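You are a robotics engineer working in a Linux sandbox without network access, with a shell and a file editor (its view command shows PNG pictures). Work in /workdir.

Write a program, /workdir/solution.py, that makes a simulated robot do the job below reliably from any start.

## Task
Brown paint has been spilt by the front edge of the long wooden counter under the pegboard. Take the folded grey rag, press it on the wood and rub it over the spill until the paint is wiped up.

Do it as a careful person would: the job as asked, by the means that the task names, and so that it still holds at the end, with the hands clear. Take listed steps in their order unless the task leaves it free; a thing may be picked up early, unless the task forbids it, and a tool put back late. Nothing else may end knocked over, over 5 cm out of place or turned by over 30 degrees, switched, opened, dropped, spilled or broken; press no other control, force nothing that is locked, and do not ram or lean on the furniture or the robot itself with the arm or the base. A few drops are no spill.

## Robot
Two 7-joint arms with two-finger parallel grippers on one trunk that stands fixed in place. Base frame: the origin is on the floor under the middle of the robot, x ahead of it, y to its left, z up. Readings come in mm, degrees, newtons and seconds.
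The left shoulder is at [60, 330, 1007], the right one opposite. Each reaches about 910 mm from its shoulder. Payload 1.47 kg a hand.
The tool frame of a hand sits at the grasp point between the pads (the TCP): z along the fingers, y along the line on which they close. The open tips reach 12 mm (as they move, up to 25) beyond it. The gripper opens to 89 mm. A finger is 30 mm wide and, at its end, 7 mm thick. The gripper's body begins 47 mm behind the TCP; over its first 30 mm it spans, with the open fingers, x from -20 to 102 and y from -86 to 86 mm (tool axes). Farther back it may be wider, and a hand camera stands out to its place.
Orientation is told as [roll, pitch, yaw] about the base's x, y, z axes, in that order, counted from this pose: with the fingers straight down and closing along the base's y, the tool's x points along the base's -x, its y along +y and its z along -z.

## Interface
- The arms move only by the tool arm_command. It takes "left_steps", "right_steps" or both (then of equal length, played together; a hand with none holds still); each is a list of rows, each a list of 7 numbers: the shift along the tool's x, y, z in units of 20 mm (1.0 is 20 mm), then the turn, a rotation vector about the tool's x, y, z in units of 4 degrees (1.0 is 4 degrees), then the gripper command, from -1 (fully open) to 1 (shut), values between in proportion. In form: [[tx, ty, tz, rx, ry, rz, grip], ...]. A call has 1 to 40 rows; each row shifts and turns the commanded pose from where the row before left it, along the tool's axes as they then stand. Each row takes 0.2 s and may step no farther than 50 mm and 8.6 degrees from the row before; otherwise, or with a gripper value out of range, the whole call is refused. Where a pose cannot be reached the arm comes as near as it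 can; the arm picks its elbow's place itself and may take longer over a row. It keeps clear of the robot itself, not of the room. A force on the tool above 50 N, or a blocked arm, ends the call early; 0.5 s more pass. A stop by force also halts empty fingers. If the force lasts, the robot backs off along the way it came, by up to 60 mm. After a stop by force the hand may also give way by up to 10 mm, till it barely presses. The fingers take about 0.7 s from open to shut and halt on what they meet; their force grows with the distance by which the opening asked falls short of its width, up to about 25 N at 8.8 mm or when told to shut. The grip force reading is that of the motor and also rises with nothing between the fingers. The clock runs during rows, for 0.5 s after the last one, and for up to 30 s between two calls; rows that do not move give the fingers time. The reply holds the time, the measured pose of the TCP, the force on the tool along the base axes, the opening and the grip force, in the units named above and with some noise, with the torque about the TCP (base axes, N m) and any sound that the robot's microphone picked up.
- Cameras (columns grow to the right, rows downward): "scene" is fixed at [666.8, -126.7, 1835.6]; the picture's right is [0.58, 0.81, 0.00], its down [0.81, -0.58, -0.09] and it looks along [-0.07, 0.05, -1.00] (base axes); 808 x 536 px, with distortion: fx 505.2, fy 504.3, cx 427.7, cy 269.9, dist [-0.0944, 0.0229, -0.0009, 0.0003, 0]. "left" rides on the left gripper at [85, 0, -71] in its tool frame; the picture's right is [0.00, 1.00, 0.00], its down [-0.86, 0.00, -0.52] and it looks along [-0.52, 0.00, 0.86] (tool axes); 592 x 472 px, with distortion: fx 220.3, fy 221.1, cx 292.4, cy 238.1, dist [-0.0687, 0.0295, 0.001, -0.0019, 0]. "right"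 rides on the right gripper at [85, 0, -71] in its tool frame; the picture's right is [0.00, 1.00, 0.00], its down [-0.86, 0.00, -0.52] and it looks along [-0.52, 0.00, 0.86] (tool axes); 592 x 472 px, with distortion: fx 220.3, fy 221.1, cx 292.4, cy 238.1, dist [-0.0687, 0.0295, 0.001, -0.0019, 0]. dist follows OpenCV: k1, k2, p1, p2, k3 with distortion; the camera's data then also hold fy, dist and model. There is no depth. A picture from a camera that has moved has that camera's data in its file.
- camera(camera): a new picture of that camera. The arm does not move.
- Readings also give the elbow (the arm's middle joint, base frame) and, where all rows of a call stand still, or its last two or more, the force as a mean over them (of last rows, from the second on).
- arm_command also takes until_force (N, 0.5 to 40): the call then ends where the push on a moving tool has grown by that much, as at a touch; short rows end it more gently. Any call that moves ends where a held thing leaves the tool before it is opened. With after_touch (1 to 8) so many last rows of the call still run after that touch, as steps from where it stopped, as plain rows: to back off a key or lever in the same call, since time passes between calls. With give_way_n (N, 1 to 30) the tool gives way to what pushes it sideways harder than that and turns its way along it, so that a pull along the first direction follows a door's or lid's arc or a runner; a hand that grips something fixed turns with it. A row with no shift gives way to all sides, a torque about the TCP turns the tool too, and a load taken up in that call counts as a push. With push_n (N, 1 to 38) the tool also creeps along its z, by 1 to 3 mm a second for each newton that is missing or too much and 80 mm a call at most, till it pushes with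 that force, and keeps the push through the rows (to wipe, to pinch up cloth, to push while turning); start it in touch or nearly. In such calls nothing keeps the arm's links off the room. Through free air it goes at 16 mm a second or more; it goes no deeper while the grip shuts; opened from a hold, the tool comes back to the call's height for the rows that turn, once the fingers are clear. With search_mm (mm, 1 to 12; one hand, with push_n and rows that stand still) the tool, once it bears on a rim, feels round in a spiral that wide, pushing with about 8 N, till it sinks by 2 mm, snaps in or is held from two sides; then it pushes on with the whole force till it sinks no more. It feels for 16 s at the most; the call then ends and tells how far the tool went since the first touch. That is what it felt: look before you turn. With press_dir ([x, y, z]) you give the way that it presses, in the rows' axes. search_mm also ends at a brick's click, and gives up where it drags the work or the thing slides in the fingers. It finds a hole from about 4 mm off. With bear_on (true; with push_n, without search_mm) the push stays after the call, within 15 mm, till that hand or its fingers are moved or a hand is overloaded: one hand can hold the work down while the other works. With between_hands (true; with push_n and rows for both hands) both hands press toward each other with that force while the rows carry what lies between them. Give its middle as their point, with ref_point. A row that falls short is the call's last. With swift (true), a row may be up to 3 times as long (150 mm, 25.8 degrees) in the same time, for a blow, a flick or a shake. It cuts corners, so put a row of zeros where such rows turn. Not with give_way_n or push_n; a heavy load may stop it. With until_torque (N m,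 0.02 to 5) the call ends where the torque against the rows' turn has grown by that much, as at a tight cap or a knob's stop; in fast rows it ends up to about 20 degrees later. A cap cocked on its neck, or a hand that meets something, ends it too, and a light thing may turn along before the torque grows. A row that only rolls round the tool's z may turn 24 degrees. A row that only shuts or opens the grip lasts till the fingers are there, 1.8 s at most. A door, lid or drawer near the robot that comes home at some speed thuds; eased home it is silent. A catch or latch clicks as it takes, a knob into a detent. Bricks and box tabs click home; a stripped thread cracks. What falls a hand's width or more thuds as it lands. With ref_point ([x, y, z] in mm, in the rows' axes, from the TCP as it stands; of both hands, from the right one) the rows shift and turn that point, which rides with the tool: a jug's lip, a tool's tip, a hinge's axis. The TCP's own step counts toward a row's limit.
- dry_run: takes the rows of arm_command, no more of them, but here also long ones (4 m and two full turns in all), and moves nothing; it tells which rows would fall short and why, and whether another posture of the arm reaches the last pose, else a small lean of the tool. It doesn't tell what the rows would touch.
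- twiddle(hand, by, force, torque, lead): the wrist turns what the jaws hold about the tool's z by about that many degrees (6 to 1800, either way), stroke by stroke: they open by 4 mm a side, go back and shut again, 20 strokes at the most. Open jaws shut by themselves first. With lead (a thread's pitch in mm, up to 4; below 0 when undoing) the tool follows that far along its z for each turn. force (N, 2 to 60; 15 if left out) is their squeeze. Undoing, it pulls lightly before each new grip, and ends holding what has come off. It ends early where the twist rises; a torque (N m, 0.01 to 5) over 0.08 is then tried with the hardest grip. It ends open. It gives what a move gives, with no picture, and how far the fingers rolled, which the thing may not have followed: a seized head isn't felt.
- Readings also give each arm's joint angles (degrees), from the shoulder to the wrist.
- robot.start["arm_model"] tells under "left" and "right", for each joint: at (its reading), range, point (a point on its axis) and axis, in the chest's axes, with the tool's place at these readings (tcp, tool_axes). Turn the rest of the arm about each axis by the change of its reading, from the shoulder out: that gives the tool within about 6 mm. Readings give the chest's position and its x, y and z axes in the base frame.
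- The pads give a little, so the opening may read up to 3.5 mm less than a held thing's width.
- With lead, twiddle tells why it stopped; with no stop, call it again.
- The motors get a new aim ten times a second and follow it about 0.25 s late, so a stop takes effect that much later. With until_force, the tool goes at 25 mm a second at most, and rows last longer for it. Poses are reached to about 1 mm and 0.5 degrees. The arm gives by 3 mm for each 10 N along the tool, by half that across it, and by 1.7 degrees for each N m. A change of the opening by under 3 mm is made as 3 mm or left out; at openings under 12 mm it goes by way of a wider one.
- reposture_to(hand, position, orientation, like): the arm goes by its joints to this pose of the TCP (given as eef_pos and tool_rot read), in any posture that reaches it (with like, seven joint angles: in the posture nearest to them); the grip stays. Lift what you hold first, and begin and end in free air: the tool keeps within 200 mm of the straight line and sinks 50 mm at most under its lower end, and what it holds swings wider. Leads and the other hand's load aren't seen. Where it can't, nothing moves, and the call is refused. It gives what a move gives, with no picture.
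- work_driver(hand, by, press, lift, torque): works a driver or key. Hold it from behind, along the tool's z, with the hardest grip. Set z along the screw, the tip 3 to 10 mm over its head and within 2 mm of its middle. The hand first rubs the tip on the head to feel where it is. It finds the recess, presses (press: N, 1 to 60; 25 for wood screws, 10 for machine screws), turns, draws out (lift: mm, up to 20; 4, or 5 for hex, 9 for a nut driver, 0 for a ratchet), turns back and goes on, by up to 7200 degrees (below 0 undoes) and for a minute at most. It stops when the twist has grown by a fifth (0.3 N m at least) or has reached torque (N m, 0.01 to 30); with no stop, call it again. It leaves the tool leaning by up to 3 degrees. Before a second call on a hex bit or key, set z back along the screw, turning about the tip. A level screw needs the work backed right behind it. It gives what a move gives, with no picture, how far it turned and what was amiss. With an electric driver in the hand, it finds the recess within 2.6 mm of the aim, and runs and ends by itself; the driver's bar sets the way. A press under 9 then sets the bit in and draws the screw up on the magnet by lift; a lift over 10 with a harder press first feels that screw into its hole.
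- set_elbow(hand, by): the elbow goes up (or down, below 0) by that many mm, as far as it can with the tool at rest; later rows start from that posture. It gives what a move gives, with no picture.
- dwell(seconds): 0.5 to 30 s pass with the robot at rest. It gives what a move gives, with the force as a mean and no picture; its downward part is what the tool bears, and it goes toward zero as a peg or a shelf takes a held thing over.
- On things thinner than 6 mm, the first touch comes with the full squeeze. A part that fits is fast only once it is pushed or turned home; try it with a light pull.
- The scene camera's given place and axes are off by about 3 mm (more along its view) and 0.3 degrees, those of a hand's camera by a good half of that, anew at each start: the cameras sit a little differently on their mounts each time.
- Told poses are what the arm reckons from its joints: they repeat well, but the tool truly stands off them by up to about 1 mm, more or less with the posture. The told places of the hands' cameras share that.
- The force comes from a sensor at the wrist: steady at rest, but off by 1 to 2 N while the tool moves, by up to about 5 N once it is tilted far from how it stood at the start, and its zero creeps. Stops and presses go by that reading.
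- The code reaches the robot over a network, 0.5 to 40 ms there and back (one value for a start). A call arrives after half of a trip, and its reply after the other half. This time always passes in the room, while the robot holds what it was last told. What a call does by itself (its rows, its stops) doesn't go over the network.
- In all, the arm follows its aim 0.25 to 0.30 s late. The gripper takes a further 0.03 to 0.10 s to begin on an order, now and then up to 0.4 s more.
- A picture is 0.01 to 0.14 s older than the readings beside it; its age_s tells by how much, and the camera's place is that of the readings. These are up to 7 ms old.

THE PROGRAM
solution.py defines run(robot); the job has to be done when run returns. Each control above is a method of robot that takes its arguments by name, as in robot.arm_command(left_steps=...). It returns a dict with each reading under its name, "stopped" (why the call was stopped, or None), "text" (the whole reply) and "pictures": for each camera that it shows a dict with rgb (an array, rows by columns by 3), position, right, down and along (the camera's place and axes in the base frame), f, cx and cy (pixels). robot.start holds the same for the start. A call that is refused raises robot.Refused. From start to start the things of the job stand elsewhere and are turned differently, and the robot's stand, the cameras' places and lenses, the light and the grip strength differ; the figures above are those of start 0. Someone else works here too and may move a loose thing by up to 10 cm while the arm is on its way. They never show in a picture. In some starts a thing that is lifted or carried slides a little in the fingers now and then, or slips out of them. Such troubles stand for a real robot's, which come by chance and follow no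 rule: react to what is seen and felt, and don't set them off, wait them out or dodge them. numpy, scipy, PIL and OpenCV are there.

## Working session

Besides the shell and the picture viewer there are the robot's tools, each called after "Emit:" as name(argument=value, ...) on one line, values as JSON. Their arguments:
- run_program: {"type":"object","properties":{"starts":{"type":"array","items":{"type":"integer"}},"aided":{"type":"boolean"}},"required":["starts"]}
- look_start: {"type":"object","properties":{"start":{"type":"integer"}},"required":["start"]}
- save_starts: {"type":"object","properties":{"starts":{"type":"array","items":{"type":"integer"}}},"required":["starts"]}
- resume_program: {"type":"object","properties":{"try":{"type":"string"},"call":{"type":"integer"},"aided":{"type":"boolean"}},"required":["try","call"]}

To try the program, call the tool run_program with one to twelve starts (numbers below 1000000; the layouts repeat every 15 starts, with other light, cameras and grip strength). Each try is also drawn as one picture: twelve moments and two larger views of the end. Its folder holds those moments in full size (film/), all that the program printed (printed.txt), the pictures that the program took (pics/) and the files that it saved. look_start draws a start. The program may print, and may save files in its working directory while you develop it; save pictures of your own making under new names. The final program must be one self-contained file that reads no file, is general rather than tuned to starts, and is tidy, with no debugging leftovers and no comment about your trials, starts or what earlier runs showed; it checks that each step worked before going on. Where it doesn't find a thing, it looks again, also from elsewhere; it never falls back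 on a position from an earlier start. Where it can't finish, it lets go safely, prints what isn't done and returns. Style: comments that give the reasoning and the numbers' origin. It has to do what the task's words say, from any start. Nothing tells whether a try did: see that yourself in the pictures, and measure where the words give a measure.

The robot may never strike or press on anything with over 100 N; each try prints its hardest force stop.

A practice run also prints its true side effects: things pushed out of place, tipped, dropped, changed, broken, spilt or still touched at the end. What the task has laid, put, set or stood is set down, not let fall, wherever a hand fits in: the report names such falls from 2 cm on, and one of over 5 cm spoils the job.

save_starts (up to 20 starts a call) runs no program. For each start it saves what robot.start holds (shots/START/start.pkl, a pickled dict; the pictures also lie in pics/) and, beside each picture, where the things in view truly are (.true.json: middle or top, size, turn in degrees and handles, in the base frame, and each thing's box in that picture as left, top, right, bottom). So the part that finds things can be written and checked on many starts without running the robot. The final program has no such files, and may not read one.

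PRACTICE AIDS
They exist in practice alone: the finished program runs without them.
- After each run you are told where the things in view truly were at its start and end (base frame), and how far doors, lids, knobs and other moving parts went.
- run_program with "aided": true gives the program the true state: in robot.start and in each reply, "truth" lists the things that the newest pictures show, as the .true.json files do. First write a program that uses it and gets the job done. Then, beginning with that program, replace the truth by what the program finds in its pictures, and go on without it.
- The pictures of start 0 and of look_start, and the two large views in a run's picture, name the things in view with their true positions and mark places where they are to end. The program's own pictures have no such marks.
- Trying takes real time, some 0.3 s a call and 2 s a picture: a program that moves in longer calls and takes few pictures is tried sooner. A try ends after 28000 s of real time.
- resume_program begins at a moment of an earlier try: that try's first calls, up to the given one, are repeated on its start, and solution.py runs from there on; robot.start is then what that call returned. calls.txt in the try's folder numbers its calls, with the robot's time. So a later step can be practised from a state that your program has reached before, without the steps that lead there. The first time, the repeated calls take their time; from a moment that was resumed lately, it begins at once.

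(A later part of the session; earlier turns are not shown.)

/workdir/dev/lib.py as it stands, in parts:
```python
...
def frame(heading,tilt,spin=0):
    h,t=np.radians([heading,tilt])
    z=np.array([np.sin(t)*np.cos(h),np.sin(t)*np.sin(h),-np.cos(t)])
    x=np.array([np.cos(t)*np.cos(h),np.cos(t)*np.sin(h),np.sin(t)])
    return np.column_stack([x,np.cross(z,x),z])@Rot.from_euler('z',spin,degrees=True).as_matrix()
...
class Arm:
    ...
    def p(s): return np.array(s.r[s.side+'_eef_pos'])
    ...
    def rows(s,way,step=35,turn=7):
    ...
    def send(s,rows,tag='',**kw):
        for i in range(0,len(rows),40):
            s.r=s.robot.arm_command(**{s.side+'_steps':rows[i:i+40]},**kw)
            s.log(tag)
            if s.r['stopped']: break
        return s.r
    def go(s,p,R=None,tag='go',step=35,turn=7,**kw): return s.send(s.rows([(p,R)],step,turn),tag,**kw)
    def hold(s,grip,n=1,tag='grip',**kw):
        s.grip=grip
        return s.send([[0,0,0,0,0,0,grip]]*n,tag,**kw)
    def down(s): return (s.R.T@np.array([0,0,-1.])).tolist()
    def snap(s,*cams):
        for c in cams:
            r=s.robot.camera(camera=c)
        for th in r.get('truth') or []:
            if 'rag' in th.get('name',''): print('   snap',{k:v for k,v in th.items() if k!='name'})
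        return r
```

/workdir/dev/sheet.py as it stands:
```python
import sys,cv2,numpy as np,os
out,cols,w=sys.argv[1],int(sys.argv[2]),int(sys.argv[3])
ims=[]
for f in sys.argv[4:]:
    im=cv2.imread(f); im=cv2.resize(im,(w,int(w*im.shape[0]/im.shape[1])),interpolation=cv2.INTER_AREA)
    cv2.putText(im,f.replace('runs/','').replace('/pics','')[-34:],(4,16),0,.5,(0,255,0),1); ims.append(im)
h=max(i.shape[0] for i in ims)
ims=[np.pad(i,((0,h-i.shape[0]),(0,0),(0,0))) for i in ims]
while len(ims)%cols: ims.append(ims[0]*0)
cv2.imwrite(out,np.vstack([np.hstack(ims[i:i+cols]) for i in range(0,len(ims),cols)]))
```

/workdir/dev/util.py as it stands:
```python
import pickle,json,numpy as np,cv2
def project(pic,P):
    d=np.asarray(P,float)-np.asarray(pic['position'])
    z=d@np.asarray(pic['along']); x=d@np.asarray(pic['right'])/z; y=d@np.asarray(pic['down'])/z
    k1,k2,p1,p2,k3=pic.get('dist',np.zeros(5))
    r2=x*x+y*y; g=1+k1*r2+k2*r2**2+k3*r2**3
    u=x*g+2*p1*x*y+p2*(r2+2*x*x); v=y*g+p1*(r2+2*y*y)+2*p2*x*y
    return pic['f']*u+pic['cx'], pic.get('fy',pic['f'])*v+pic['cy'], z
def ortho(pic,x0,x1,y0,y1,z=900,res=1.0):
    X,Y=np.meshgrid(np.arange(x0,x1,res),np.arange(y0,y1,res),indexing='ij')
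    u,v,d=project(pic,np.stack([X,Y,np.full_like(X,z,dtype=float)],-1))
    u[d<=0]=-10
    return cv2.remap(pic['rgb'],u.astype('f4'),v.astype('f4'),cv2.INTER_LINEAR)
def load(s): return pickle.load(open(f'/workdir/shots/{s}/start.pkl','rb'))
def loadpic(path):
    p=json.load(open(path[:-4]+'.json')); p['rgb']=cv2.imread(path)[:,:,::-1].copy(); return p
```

```bash
cd /workdir; ls runs; ls runs/004*/pics
```

```text
002_start0
003_start0
004_start0
029_right.json
029_right.png
030_left.json
030_left.png
034_right.json
034_right.png
035_left.json
035_left.png
038_right.json
038_right.png
039_left.json
039_left.png
042_right.json
042_right.png
043_left.json
043_left.png
044_scene.json
044_scene.png
```

```bash
cd /workdir/runs/004_start0/pics; python3 /workdir/dev/sheet.py /tmp/s.png 3 592 029_right.png 030_left.png 034_right.png 035_left.png 038_right.png 039_left.png 042_right.png 043_left.png 044_scene.png; head -5 ../printed.txt | cut -c1-220
```

```text
go             t=22.7 p=[440.2, 130.2, 1079.6] rot=[-0.1, 0.1, -55.0] F=[-0.2, 0.2, 0.0] w=88.9 g=0.0 j=[120.1, -42.3, -64.5, 105.9, -37.4, 94.4, -175.4] stop=None
go             t=23.5 p=[875.3, -141.4, 934.0] rot=[0.3, 40.5, -166.9] F=[0.9, -0.2, 3.8] w=9.9 g=21.1 j=[27.6, 59.5, -28.3, 54.1, 36.4, 31.9, -16.4] stop=None
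go             t=27.1 p=[719.4, -105.8, 942.7] rot=[-0.3, -0.5, -179.7] F=[0.4, -0.4, -0.1] w=9.5 g=20.1 j=[25.0, 63.8, -29.5, 24.7, 26.7, 94.7, 12.8] stop=None
   snap {'centre': [714.0, -104.0, 911.0], 'corners': [[726.0, -219.0, 903.0], [776.0, 5.0, 903.0], [658.0, -18.0, 903.0], [622.0, -164.0, 913.0]], 'top_z': 958.0, 'own_corners': [[776.0, 5.0, 903.0], [772.0, 3.0, 909.0]
go             t=28.3 p=[680.3, -104.9, 945.4] rot=[-0.1, -0.5, -179.9] F=[0.1, -0.1, -0.5] w=9.5 g=20.4 j=[40.9, 47.4, -39.3, 59.5, 28.2, 82.0, 7.2] stop=None
```

View /tmp/s.png

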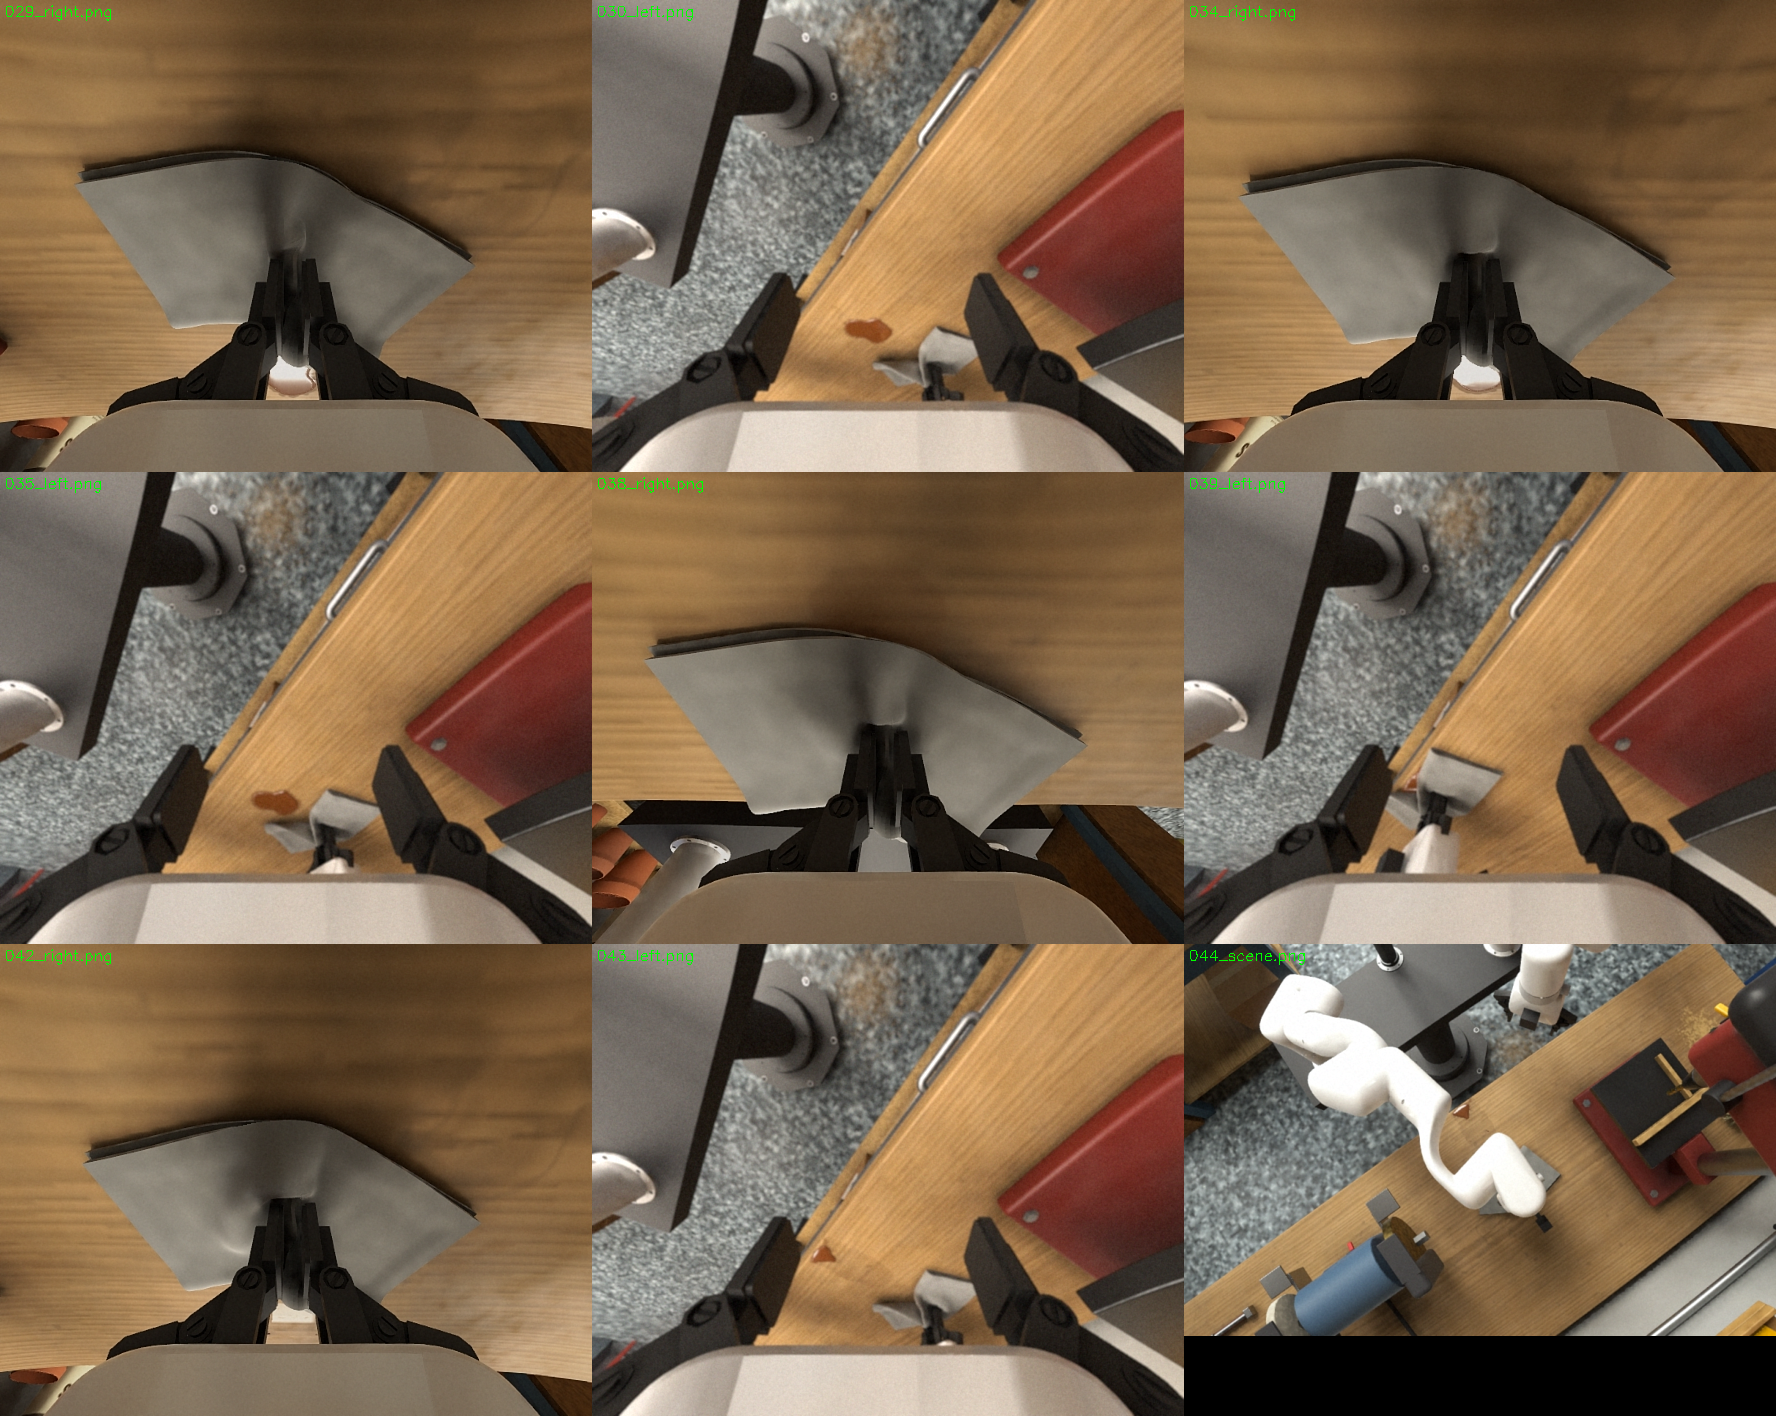

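```bash
cd /workdir; cat > dev/orth.py <<'EOF'
import sys; sys.path.insert(0,'/workdir/dev')
from util import *
out=sys.argv[1]; x0,x1,y0,y1=map(int,sys.argv[2].split(',')); res=float(sys.argv[3]); cols=int(sys.argv[4])
ims=[]
for f in sys.argv[5:]:
    o=ortho(loadpic(f),x0,x1,y0,y1,res=res)[:,:,::-1].copy()
    for x in range(x0//50*50+50,x1,50): r=int((x-x0)/res); cv2.line(o,(0,r),(8,r),(0,255,0)); cv2.putText(o,str(x),(9,r+4),0,.4,(0,255,0))
    for y in range(y0//50*50+50,y1,50): c=int((y-y0)/res); cv2.line(o,(c,0),(c,8),(0,255,0)); cv2.putText(o,str(y),(c-14,20),0,.4,(0,255,0))
    cv2.putText(o,f.replace('runs/','').replace('/pics','')[-30:],(4,o.shape[0]-6),0,.45,(0,255,255),1); ims.append(o)
while len(ims)%cols: ims.append(ims[0]*0)
cv2.imwrite(out,np.vstack([np.hstack(ims[i:i+cols]) for i in range(0,len(ims),cols)]))
EOF
python3 dev/orth.py /tmp/o.png 430,720,-250,40 0.5 3 runs/003_start0/pics/004_right.png runs/004_start0/pics/{030_left,039_left,043_left,044_scene}.png shots/0/pics/000_scene.png
```

```text
(no output)
```

View /tmp/o.png

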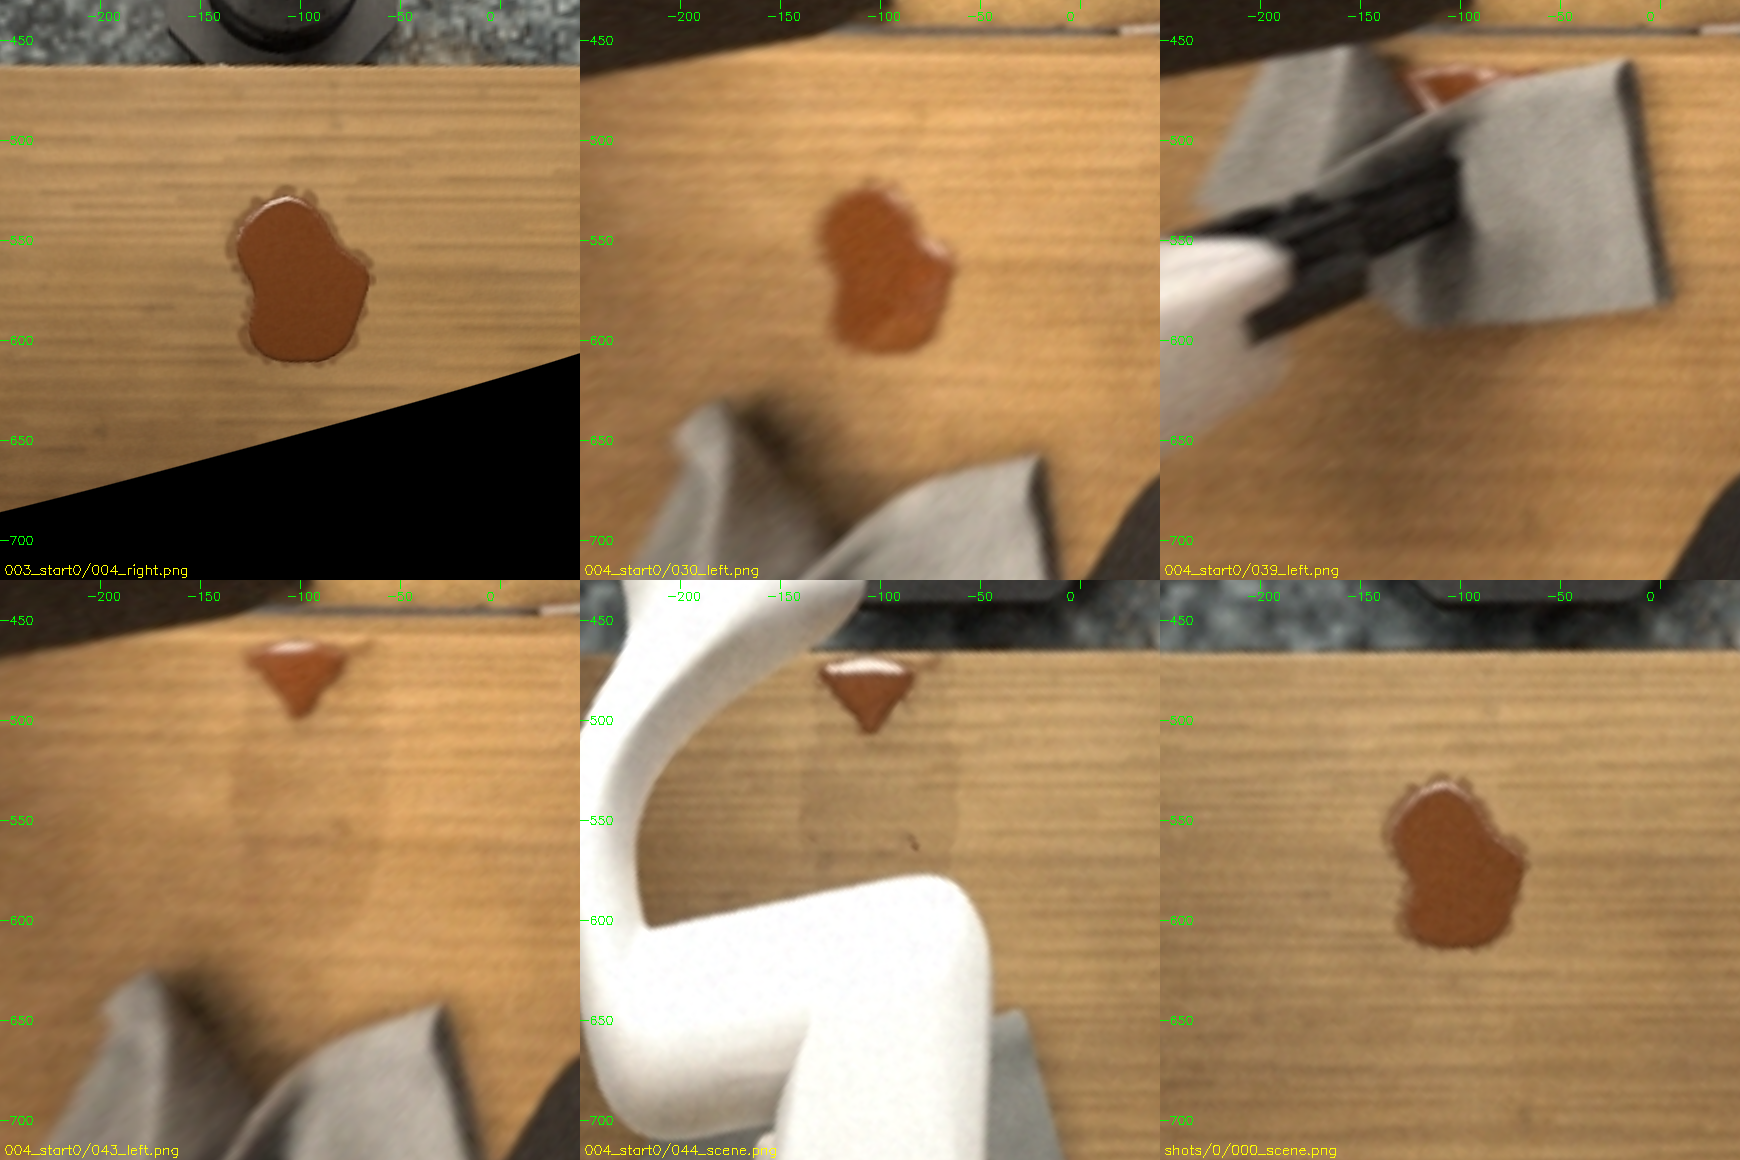

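```bash
cd /workdir; tail -20 runs/004_start0/calls.txt; cat > dev/e3.py <<'EOF'
def run(robot):
    A=Arm(robot,'right',1)
    A.go([600,-105,945],step=10)
    A.snap('left')
    robot.dwell(seconds=2); A.snap('left')
    A.r=robot.dwell(seconds=4); A.snap('left')
    A.go([720,-105,945],step=20)
    A.snap('left','scene')
EOF
cat dev/lib.py dev/e3.py > solution.py
```

```text
19 17.6 s arm_command
20 20.6 s arm_command
21 22.7 s arm_command
22 23.5 s arm_command
23 27.1 s arm_command
24 27.1 s camera
25 27.1 s camera
26 28.3 s arm_command
27 30.0 s arm_command
28 31.4 s arm_command
29 31.4 s camera
30 31.4 s camera
31 35.4 s arm_command
32 35.4 s camera
33 35.4 s camera
34 36.4 s arm_command
35 39.1 s arm_command
36 39.1 s camera
37 39.1 s camera
38 39.2 s camera
```

Emit:
resume_program(try="004_start0", call=23, aided=true)

```text
start 0: the program ran to its end; ended at 39 s after 9 calls; force stops 0; side effects: grey rag is still touched; picture: runs/005_start0/film.png
truly, at the start (base frame, mm): grey rag middle [901.0, -141.0, 906.0], its own corners [[962.0, -19.0, 903.0], [958.0, -20.0, 909.0], [955.0, -260.0, 909.0], [959.0, -260.0, 903.0]], 53% lying open; wire wheel middle [680.0, -370.0, 1050.0], turned to 0.0 degrees (shut 0.0, open 360.0); buffer switch middle [597.0, -520.0, 939.0], turned to -0.0 degrees (shut 0.0, open 50.0); drill press switch middle [667.0, 250.0, 1384.0], turned to -0.0 degrees (shut 0.0, open 50.0); drill chuck middle [735.0, 250.0, 1224.0], turned to 0.0 degrees (shut 0.0, open 360.0); drill quill middle [735.0, 250.0, 1303.0], slid to -0.0 (shut 0.0, open 66.0)
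truly, at the end (base frame, mm): grey rag middle [709.0, -104.0, 911.0], its own corners [[757.0, 9.0, 903.0], [754.0, 7.0, 909.0], [722.0, -217.0, 909.0], [724.0, -217.0, 903.0]], 40% lying open; wire wheel middle [680.0, -370.0, 1050.0], turned to 0.0 degrees (shut 0.0, open 360.0); drill chuck middle [735.0, 250.0, 1224.0], turned to 0.0 degrees (shut 0.0, open 360.0); drill quill middle [735.0, 250.0, 1303.0], slid to -0.0 (shut 0.0, open 66.0); drill press switch middle [667.0, 250.0, 1384.0], turned to -0.0 degrees (shut 0.0, open 50.0); buffer switch middle [597.0, -520.0, 939.0], turned to -0.0 degrees (shut 0.0, open 50.0); sandpaper drawer middle [631.0, 250.0, 706.0], slid to -0.0 (shut 0.0, open 340.0)
truly, parts that move: wire wheel turns from 0 (shut) to 360 (open) degrees: 0 at the start, 0 to 0 on the way, 0 at the end; buffer switch turns from 0 (shut) to 50 (open) degrees: -0 at the start, -0 to -0 on the way, -0 at the end; drill press switch turns from 0 (shut) to 50 (open) degrees: -0 at the start, -0 to -0 on the way, -0 at the end; drill chuck turns from 0 (shut) to 360 (open) degrees: 0 at the start, 0 to 0 on the way, 0 at the end; drill quill slides from 0 (shut) to 66 (open) mm: -0 at the start, -0 to -0 on the way, -0 at the end; sandpaper drawer slides from 0 (shut) to 340 (open) mm: -0 at the start, -0 to -0 on the way, -0 at the end
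go             t=30.0 p=[598.6, -104.7, 945.0] rot=[-0.3, -0.4, -179.7] F=[0.1, -0.1, -0.3] w=9.5 g=20.0 j=[57.8, 30.3, -45.4, 89.1, 22.8, 70.5, 8.1] stop=None
   snap {'centre': [594.0, -103.0, 912.0], 'corners': [[608.0, -217.0, 903.0], [655.0, 6.0, 903.0], [537.0, -17.0, 904.0], [503.0, -165.0, 914.0]], 'top_z': 960.0, 'own_corners': [[655.0, 6.0, 903.0], [651.0, 4.0, 909.0], [604.0, -217.0, 909.0], [608.0, -217.0, 903.0]], 'lies_open': 0.4}
   snap {'centre': [594.0, -103.0, 912.0], 'corners': [[608.0, -217.0, 903.0], [655.0, 6.0, 903.0], [537.0, -17.0, 904.0], [503.0, -165.0, 915.0]], 'top_z': 960.0, 'own_corners': [[655.0, 6.0, 903.0], [651.0, 4.0, 909.0], [604.0, -217.0, 909.0], [608.0, -217.0, 903.0]], 'lies_open': 0.4}
   snap {'centre': [594.0, -103.0, 912.0], 'corners': [[608.0, -217.0, 903.0], [655.0, 6.0, 903.0], [537.0, -17.0, 904.0], [503.0, -165.0, 915.0]], 'top_z': 960.0, 'own_corners': [[655.0, 6.0, 903.0], [651.0, 4.0, 909.0], [604.0, -217.0, 909.0], [608.0, -217.0, 903.0]], 'lies_open': 0.4}
go             t=39.4 p=[719.4, -106.1, 944.5] rot=[-0.2, -0.3, -179.9] F=[0.4, -0.4, -0.1] w=9.5 g=20.1 j=[23.5, 66.8, -31.8, 18.4, 29.6, 97.5, 13.8] stop=None
   snap {'centre': [709.0, -104.0, 911.0], 'corners': [[724.0, -217.0, 903.0], [757.0, 9.0, 903.0], [643.0, -29.0, 903.0], [621.0, -164.0, 916.0]], 'top_z': 960.0, 'own_corners': [[757.0, 9.0, 903.0], [754.0, 7.0, 909.0], [722.0, -217.0, 909.0], [724.0, -217.0, 903.0]], 'lies_open': 0.4}
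```

```bash
cd /workdir; python3 dev/orth.py /tmp/o.png 430,720,-250,40 0.5 3 $(ls runs/005*/pics/*.png)
```

```text
(no output)
```

View /tmp/o.png

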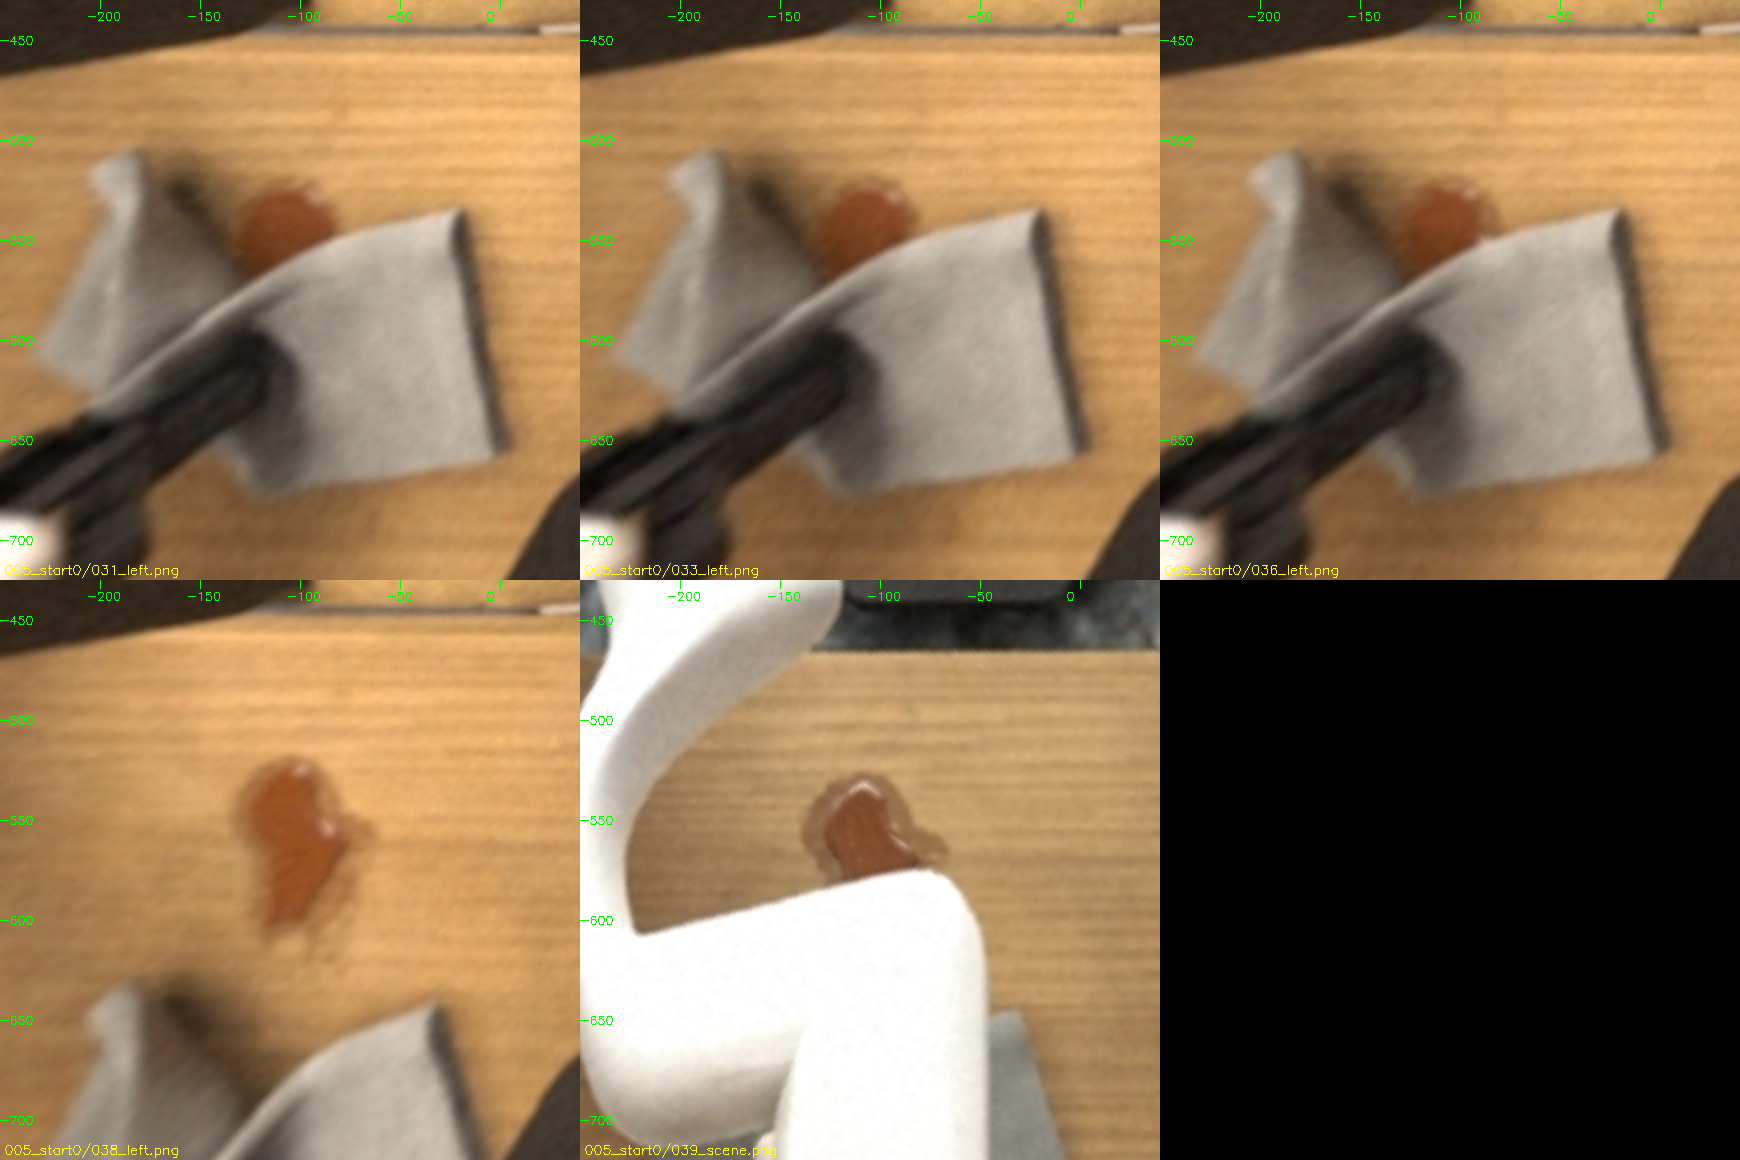

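```bash
cd /workdir; cat > dev/e4.py <<'EOF'
def run(robot):
    A=Arm(robot,'right',1)
    def away():
        A.go([*A.p[:2],950],step=15)
        A.go([715,-150,950],step=30); A.snap('left','scene')
    A.go([565,-105,950],step=30)
    A.go([565,-105,934],step=8)
    A.hold(1,15,push_n=10,tag='blot')
    away()
    A.go([500,-105,950],step=30)
    A.go([500,-105,934],step=8)
    A.hold(1,3,push_n=10,tag='press')
    A.send(A.rows([([630,-105,A.p[2]],None)],step=6),'wipe',push_n=10)
    A.snap('left','right')
    away()
EOF
cat dev/lib.py dev/e4.py > solution.py
```

```text
(no output)
```

Emit:
resume_program(try="004_start0", call=23)

```text
start 0: the program ran to its end; ended at 48 s after 17 calls; force stops 0; side effects: grey rag is still touched; picture: runs/006_start0/film.png
truly, at the start (base frame, mm): grey rag middle [901.0, -141.0, 906.0], its own corners [[962.0, -19.0, 903.0], [958.0, -20.0, 909.0], [955.0, -260.0, 909.0], [959.0, -260.0, 903.0]], 53% lying open; wire wheel middle [680.0, -370.0, 1050.0], turned to 0.0 degrees (shut 0.0, open 360.0); buffer switch middle [597.0, -520.0, 939.0], turned to -0.0 degrees (shut 0.0, open 50.0); drill press switch middle [667.0, 250.0, 1384.0], turned to -0.0 degrees (shut 0.0, open 50.0); drill chuck middle [735.0, 250.0, 1224.0], turned to 0.0 degrees (shut 0.0, open 360.0); drill quill middle [735.0, 250.0, 1303.0], slid to -0.0 (shut 0.0, open 66.0)
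truly, at the end (base frame, mm): grey rag middle [695.0, -143.0, 913.0], its own corners [[717.0, -29.0, 903.0], [716.0, -33.0, 909.0], [711.0, -249.0, 909.0], [711.0, -248.0, 903.0]], 37% lying open; wire wheel middle [680.0, -370.0, 1050.0], turned to 0.0 degrees (shut 0.0, open 360.0); drill chuck middle [735.0, 250.0, 1224.0], turned to 0.0 degrees (shut 0.0, open 360.0); drill quill middle [735.0, 250.0, 1303.0], slid to -0.0 (shut 0.0, open 66.0); buffer switch middle [597.0, -520.0, 939.0], turned to -0.0 degrees (shut 0.0, open 50.0); drill press switch middle [667.0, 250.0, 1384.0], turned to -0.0 degrees (shut 0.0, open 50.0); buffing drawer middle [630.0, -500.0, 706.0], slid to 0.0 (shut 0.0, open 340.0); sandpaper drawer middle [631.0, 250.0, 706.0], slid to -0.0 (shut 0.0, open 340.0)
truly, parts that move: wire wheel turns from 0 (shut) to 360 (open) degrees: 0 at the start, 0 to 0 on the way, 0 at the end; buffer switch turns from 0 (shut) to 50 (open) degrees: -0 at the start, -0 to -0 on the way, -0 at the end; drill press switch turns from 0 (shut) to 50 (open) degrees: -0 at the start, -0 to -0 on the way, -0 at the end; drill chuck turns from 0 (shut) to 360 (open) degrees: 0 at the start, 0 to 0 on the way, 0 at the end; drill quill slides from 0 (shut) to 66 (open) mm: -0 at the start, -0 to -0 on the way, -0 at the end; sandpaper drawer slides from 0 (shut) to 340 (open) mm: -0 at the start, -0 to -0 on the way, -0 at the end; buffing drawer slides from 0 (shut) to 340 (open) mm: 0 at the start, 0 to 0 on the way, 0 at the end
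go             t=29.1 p=[565.3, -104.3, 950.6] rot=[-0.3, -0.4, -179.7] F=[0.0, -0.4, -0.3] w=9.5 g=20.0 j=[64.8, 23.8, -48.6, 97.4, 19.5, 67.9, 10.6] stop=None
go             t=30.2 p=[565.3, -105.4, 935.2] rot=[-0.4, -0.4, -179.7] F=[0.3, 0.2, 2.2] w=9.5 g=20.3 j=[64.4, 24.3, -48.0, 99.3, 20.2, 65.5, 10.1] stop=None
blot           t=33.8 p=[566.1, -105.1, 931.9] rot=[-0.5, -0.2, -179.8] F=[-1.0, -1.3, 10.1] w=9.5 g=20.4 j=[64.2, 24.5, -47.7, 99.6, 20.4, 64.8, 10.0] stop=None
go             t=34.8 p=[564.8, -104.9, 943.6] rot=[-0.3, -0.5, -179.7] F=[0.1, -0.1, -0.3] w=9.5 g=20.0 j=[64.3, 23.8, -47.8, 98.3, 19.4, 66.8, 10.7] stop=None
go             t=36.5 p=[715.1, -149.2, 951.3] rot=[-0.4, -0.4, -179.6] F=[-0.5, 0.7, -0.2] w=9.5 g=20.3 j=[30.6, 53.7, -37.3, 45.8, 29.7, 87.8, 4.5] stop=None
go             t=38.7 p=[500.4, -105.1, 948.9] rot=[-0.3, -0.4, -179.7] F=[0.1, -0.2, -0.3] w=9.5 g=19.9 j=[73.8, 8.8, -49.2, 112.8, 8.0, 62.0, 20.7] stop=None
go             t=39.7 p=[501.7, -104.3, 936.8] rot=[-0.5, -0.3, -179.7] F=[0.2, 0.7, 4.5] w=9.9 g=20.0 j=[73.1, 9.9, -48.6, 113.9, 9.2, 59.9, 19.9] stop=None
press          t=40.9 p=[502.2, -103.8, 934.9] rot=[-0.7, -0.1, -179.8] F=[0.2, 0.7, 8.0] w=9.9 g=20.7 j=[72.9, 9.9, -48.5, 114.3, 9.4, 59.2, 19.8] stop=None
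wipe           t=45.8 p=[628.3, -106.1, 933.2] rot=[-0.6, -0.3, -179.7] F=[-3.7, -0.5, 9.8] w=9.9 g=20.4 j=[50.6, 35.3, -40.6, 82.1, 24.1, 71.4, 7.2] stop=None
go             t=46.8 p=[627.8, -107.0, 942.9] rot=[-0.2, -0.5, 179.9] F=[0.1, 0.0, -0.7] w=9.5 g=19.8 j=[50.4, 35.0, -40.7, 80.8, 23.4, 73.2, 8.0] stop=None
go             t=48.3 p=[715.4, -149.9, 950.3] rot=[-0.3, -0.6, 179.9] F=[-0.1, -0.1, -0.1] w=9.9 g=21.0 j=[29.7, 53.5, -35.0, 45.5, 27.9, 87.6, 5.5] stop=None
```

```bash
cd /workdir; python3 dev/orth.py /tmp/o.png 430,760,-250,40 0.5 3 $(ls runs/006*/pics/*.png)
```

```text
(no output)
```

View /tmp/o.png

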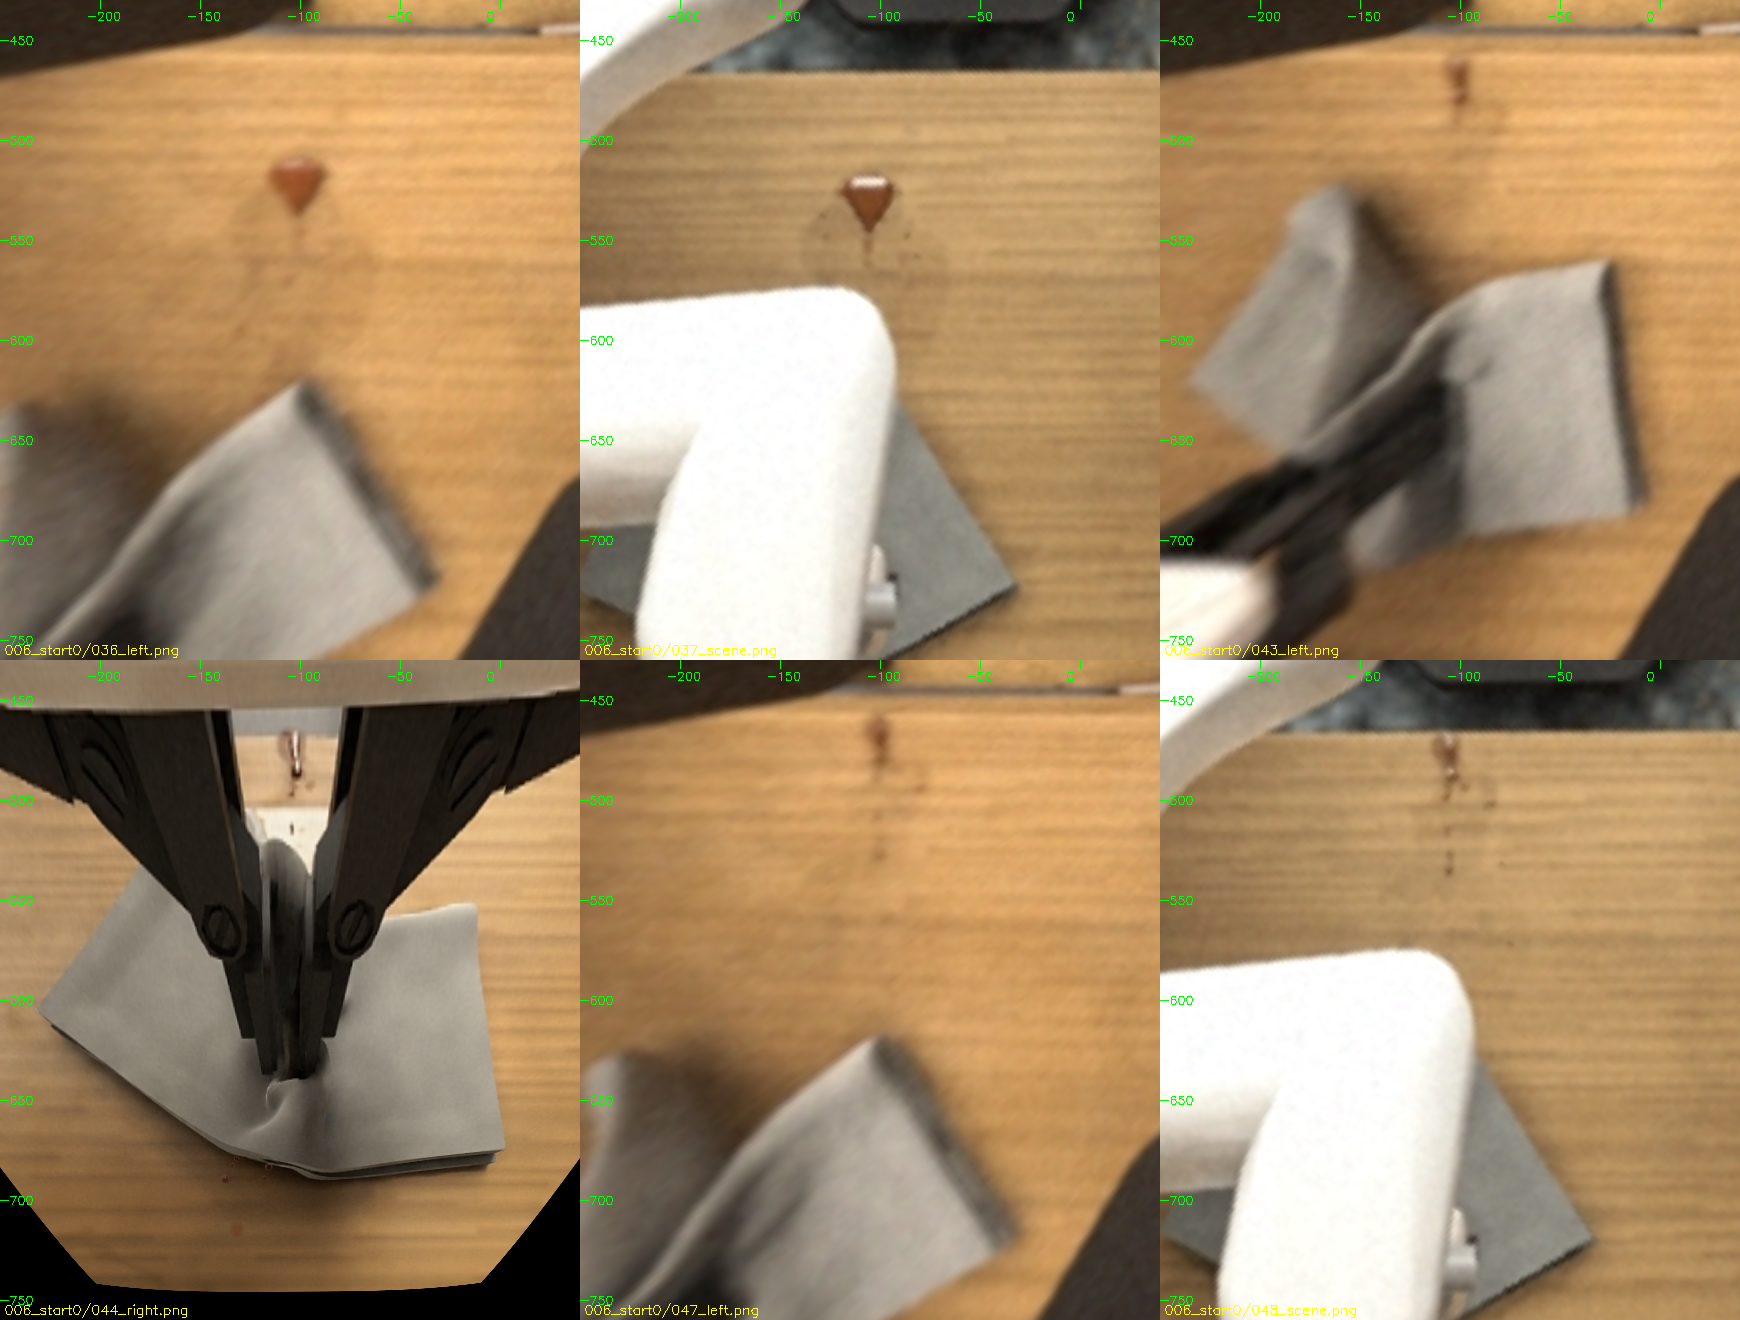

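```bash
cd /workdir; cat > dev/e5.py <<'EOF'
def run(robot):
    A=Arm(robot,'right',-0.3); L=Arm(robot,'left')
    L.go([440,130,1080],frame(180-40,0)); A.r=L.r
    A.hold(-0.3,3,push_n=7,press_dir=A.down(),tag='press')
    A.send(A.rows([([665,-141,A.p[2]],None)],step=15),'draw',push_n=7,press_dir=A.down())
    A.snap('right')
    A.go(A.p+[0,0,40],step=20)
    A.grip=-1
    A.go([690,-141,970],frame(0,0)); r=A.snap('right')
    c=[t for t in r['truth'] if 'rag' in t['name']][0]['centre']
    A.go([c[0],c[1],935])
    A.go(A.p+[0,0,-35],step=4,until_force=4,tag='touch')
    A.hold(-1,3,push_n=10,tag='press')
    A.hold(1,6,push_n=10,tag='pinch')
    A.snap('right','left')
    A.go([c[0],c[1],1040],step=20)
    A.snap('right','left')
    A.go([570,-102,1040],step=20)
    A.snap('right','left')
    A.go([570,-102,975],step=12)
    A.snap('right','left')
    A.go([570,-102,945],step=8)
    A.go(A.p+[0,0,-35],step=4,until_force=4,tag='touch')
    A.hold(1,5,push_n=10,tag='press')
    A.snap('right','left')
EOF
cat dev/lib.py dev/e5.py > solution.py
```

```text
(no output)
```

Emit:
resume_program(try="003_start0", call=15, aided=true)

```text
start 0: the program ran to its end; ended at 43 s after 27 calls; force stops 0; side effects: grey rag is still touched; picture: runs/007_start0/film.png
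truly, at the start (base frame, mm): grey rag middle [901.0, -141.0, 906.0], its own corners [[962.0, -19.0, 903.0], [958.0, -20.0, 909.0], [955.0, -260.0, 909.0], [959.0, -260.0, 903.0]], 53% lying open; wire wheel middle [680.0, -370.0, 1050.0], turned to 0.0 degrees (shut 0.0, open 360.0); buffer switch middle [597.0, -520.0, 939.0], turned to -0.0 degrees (shut 0.0, open 50.0); drill press switch middle [667.0, 250.0, 1384.0], turned to -0.0 degrees (shut 0.0, open 50.0); drill chuck middle [735.0, 250.0, 1224.0], turned to 0.0 degrees (shut 0.0, open 360.0); drill quill middle [735.0, 250.0, 1303.0], slid to -0.0 (shut 0.0, open 66.0)
truly, at the end (base frame, mm): grey rag middle [571.0, -114.0, 920.0], its own corners [[632.0, -98.0, 903.0], [630.0, -91.0, 908.0], [626.0, -144.0, 904.0], [627.0, -122.0, 902.0]], 15% lying open; wire wheel middle [680.0, -370.0, 1050.0], turned to 0.0 degrees (shut 0.0, open 360.0); drill chuck middle [735.0, 250.0, 1224.0], turned to 0.0 degrees (shut 0.0, open 360.0); drill quill middle [735.0, 250.0, 1303.0], slid to -0.0 (shut 0.0, open 66.0); drill press switch middle [667.0, 250.0, 1384.0], turned to -0.0 degrees (shut 0.0, open 50.0); buffer switch middle [597.0, -520.0, 939.0], turned to -0.0 degrees (shut 0.0, open 50.0); sandpaper drawer middle [631.0, 250.0, 706.0], slid to -0.0 (shut 0.0, open 340.0)
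truly, parts that move: wire wheel turns from 0 (shut) to 360 (open) degrees: 0 at the start, 0 to 0 on the way, 0 at the end; buffer switch turns from 0 (shut) to 50 (open) degrees: -0 at the start, -0 to -0 on the way, -0 at the end; drill press switch turns from 0 (shut) to 50 (open) degrees: -0 at the start, -0 to -0 on the way, -0 at the end; drill chuck turns from 0 (shut) to 360 (open) degrees: 0 at the start, 0 to 0 on the way, 0 at the end; drill quill slides from 0 (shut) to 66 (open) mm: -0 at the start, -0 to -0 on the way, -0 at the end; sandpaper drawer slides from 0 (shut) to 340 (open) mm: -0 at the start, -0 to -0 on the way, -0 at the end; buffing drawer slides from 0 (shut) to 340 (open) mm: 0 at the start, 0 to 0 on the way, 0 at the end
 'lies_open': 0.35}
go             t=35.2 p=[691.3, -141.5, 1031.1] rot=[0.0, 0.2, -179.6] F=[-0.3, 0.0, -1.0] w=11.8 g=22.5 j=[30.2, 49.5, -37.4, 38.7, 27.8, 97.2, 7.3] stop=None
   snap {'centre': [692.0, -145.0, 982.0], 'corners': [[632.0, -173.0, 928.0], [748.0, -168.0, 933.0], [743.0, -119.0, 975.0], [641.0, -120.0, 927.0]], 'top_z': 1041.0, 'own_corners': [[751.0, -139.0, 920.0], [746.0, -128.0, 926.0], [748.0, -168.0, 933.0], [749.0, -164.0, 927.0]], 'lies_open': 0.1}
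go             t=37.2 p=[569.7, -101.5, 1041.0] rot=[0.0, 0.3, -179.6] F=[0.3, -0.6, -0.5] w=11.8 g=22.6 j=[60.8, 21.0, -46.0, 84.5, 15.1, 80.6, 14.0] stop=None
   snap {'centre': [570.0, -105.0, 992.0], 'corners': [[512.0, -135.0, 938.0], [627.0, -127.0, 943.0], [620.0, -75.0, 986.0], [516.0, -85.0, 1008.0]], 'top_z': 1051.0, 'own_corners': [[627.0, -88.0, 929.0], [621.0, -77.0, 936.0], [627.0, -127.0, 943.0], [628.0, -122.0, 937.0]], 'lies_open': 0.1}
go             t=39.0 p=[570.5, -102.3, 974.8] rot=[0.0, 0.3, -179.6] F=[0.1, -0.1, -0.2] w=11.8 g=22.9 j=[60.9, 21.9, -44.2, 94.0, 15.9, 70.3, 13.0] stop=None
   snap {'centre': [571.0, -114.0, 935.0], 'corners': [[624.0, -157.0, 918.0], [630.0, -90.0, 908.0], [516.0, -85.0, 903.0], [509.0, -147.0, 912.0]], 'top_z': 985.0, 'own_corners': [[631.0, -98.0, 903.0], [630.0, -90.0, 908.0], [626.0, -145.0, 903.0], [627.0, -122.0, 902.0]], 'lies_open': 0.15}
go             t=40.4 p=[570.1, -101.4, 946.5] rot=[0.0, 0.4, -179.6] F=[-0.5, -0.2, 2.6] w=11.8 g=22.9 j=[62.5, 23.7, -45.5, 97.3, 18.1, 66.4, 11.7] stop=None
touch          t=41.6 p=[570.6, -101.1, 944.8] rot=[-0.1, 0.5, -179.6] F=[-0.8, 0.0, 3.5] w=11.8 g=22.7 j=[62.3, 23.7, -45.3, 97.5, 18.1, 65.9, 11.7] stop=stopped in row 3 (right hand): the force on the tool changed by as much as was asked; the commanded pose now lies on the row's line, as far along as the tool got
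       ["stopped in row 3 (right hand): the force on the tool changed by as much as was asked; the commanded pose now lies on the row's line, as far along as the tool got"]
press          t=43.2 p=[570.8, -100.8, 941.9] rot=[-0.1, 0.2, -179.7] F=[-2.3, 0.0, 9.0] w=11.8 g=22.5 j=[61.9, 24.2, -45.0, 97.2, 18.5, 66.1, 11.5] stop=None
   snap {'centre': [571.0, -114.0, 920.0], 'corners': [[510.0, -149.0, 922.0], [623.0, -153.0, 921.0], [621.0, -82.0, 927.0], [516.0, -85.0, 926.0]], 'top_z': 956.0, 'own_corners': [[632.0, -98.0, 903.0], [630.0, -91.0, 908.0], [626.0, -144.0, 904.0], [627.0, -122.0, 902.0]], 'lies_open': 0.15}
```

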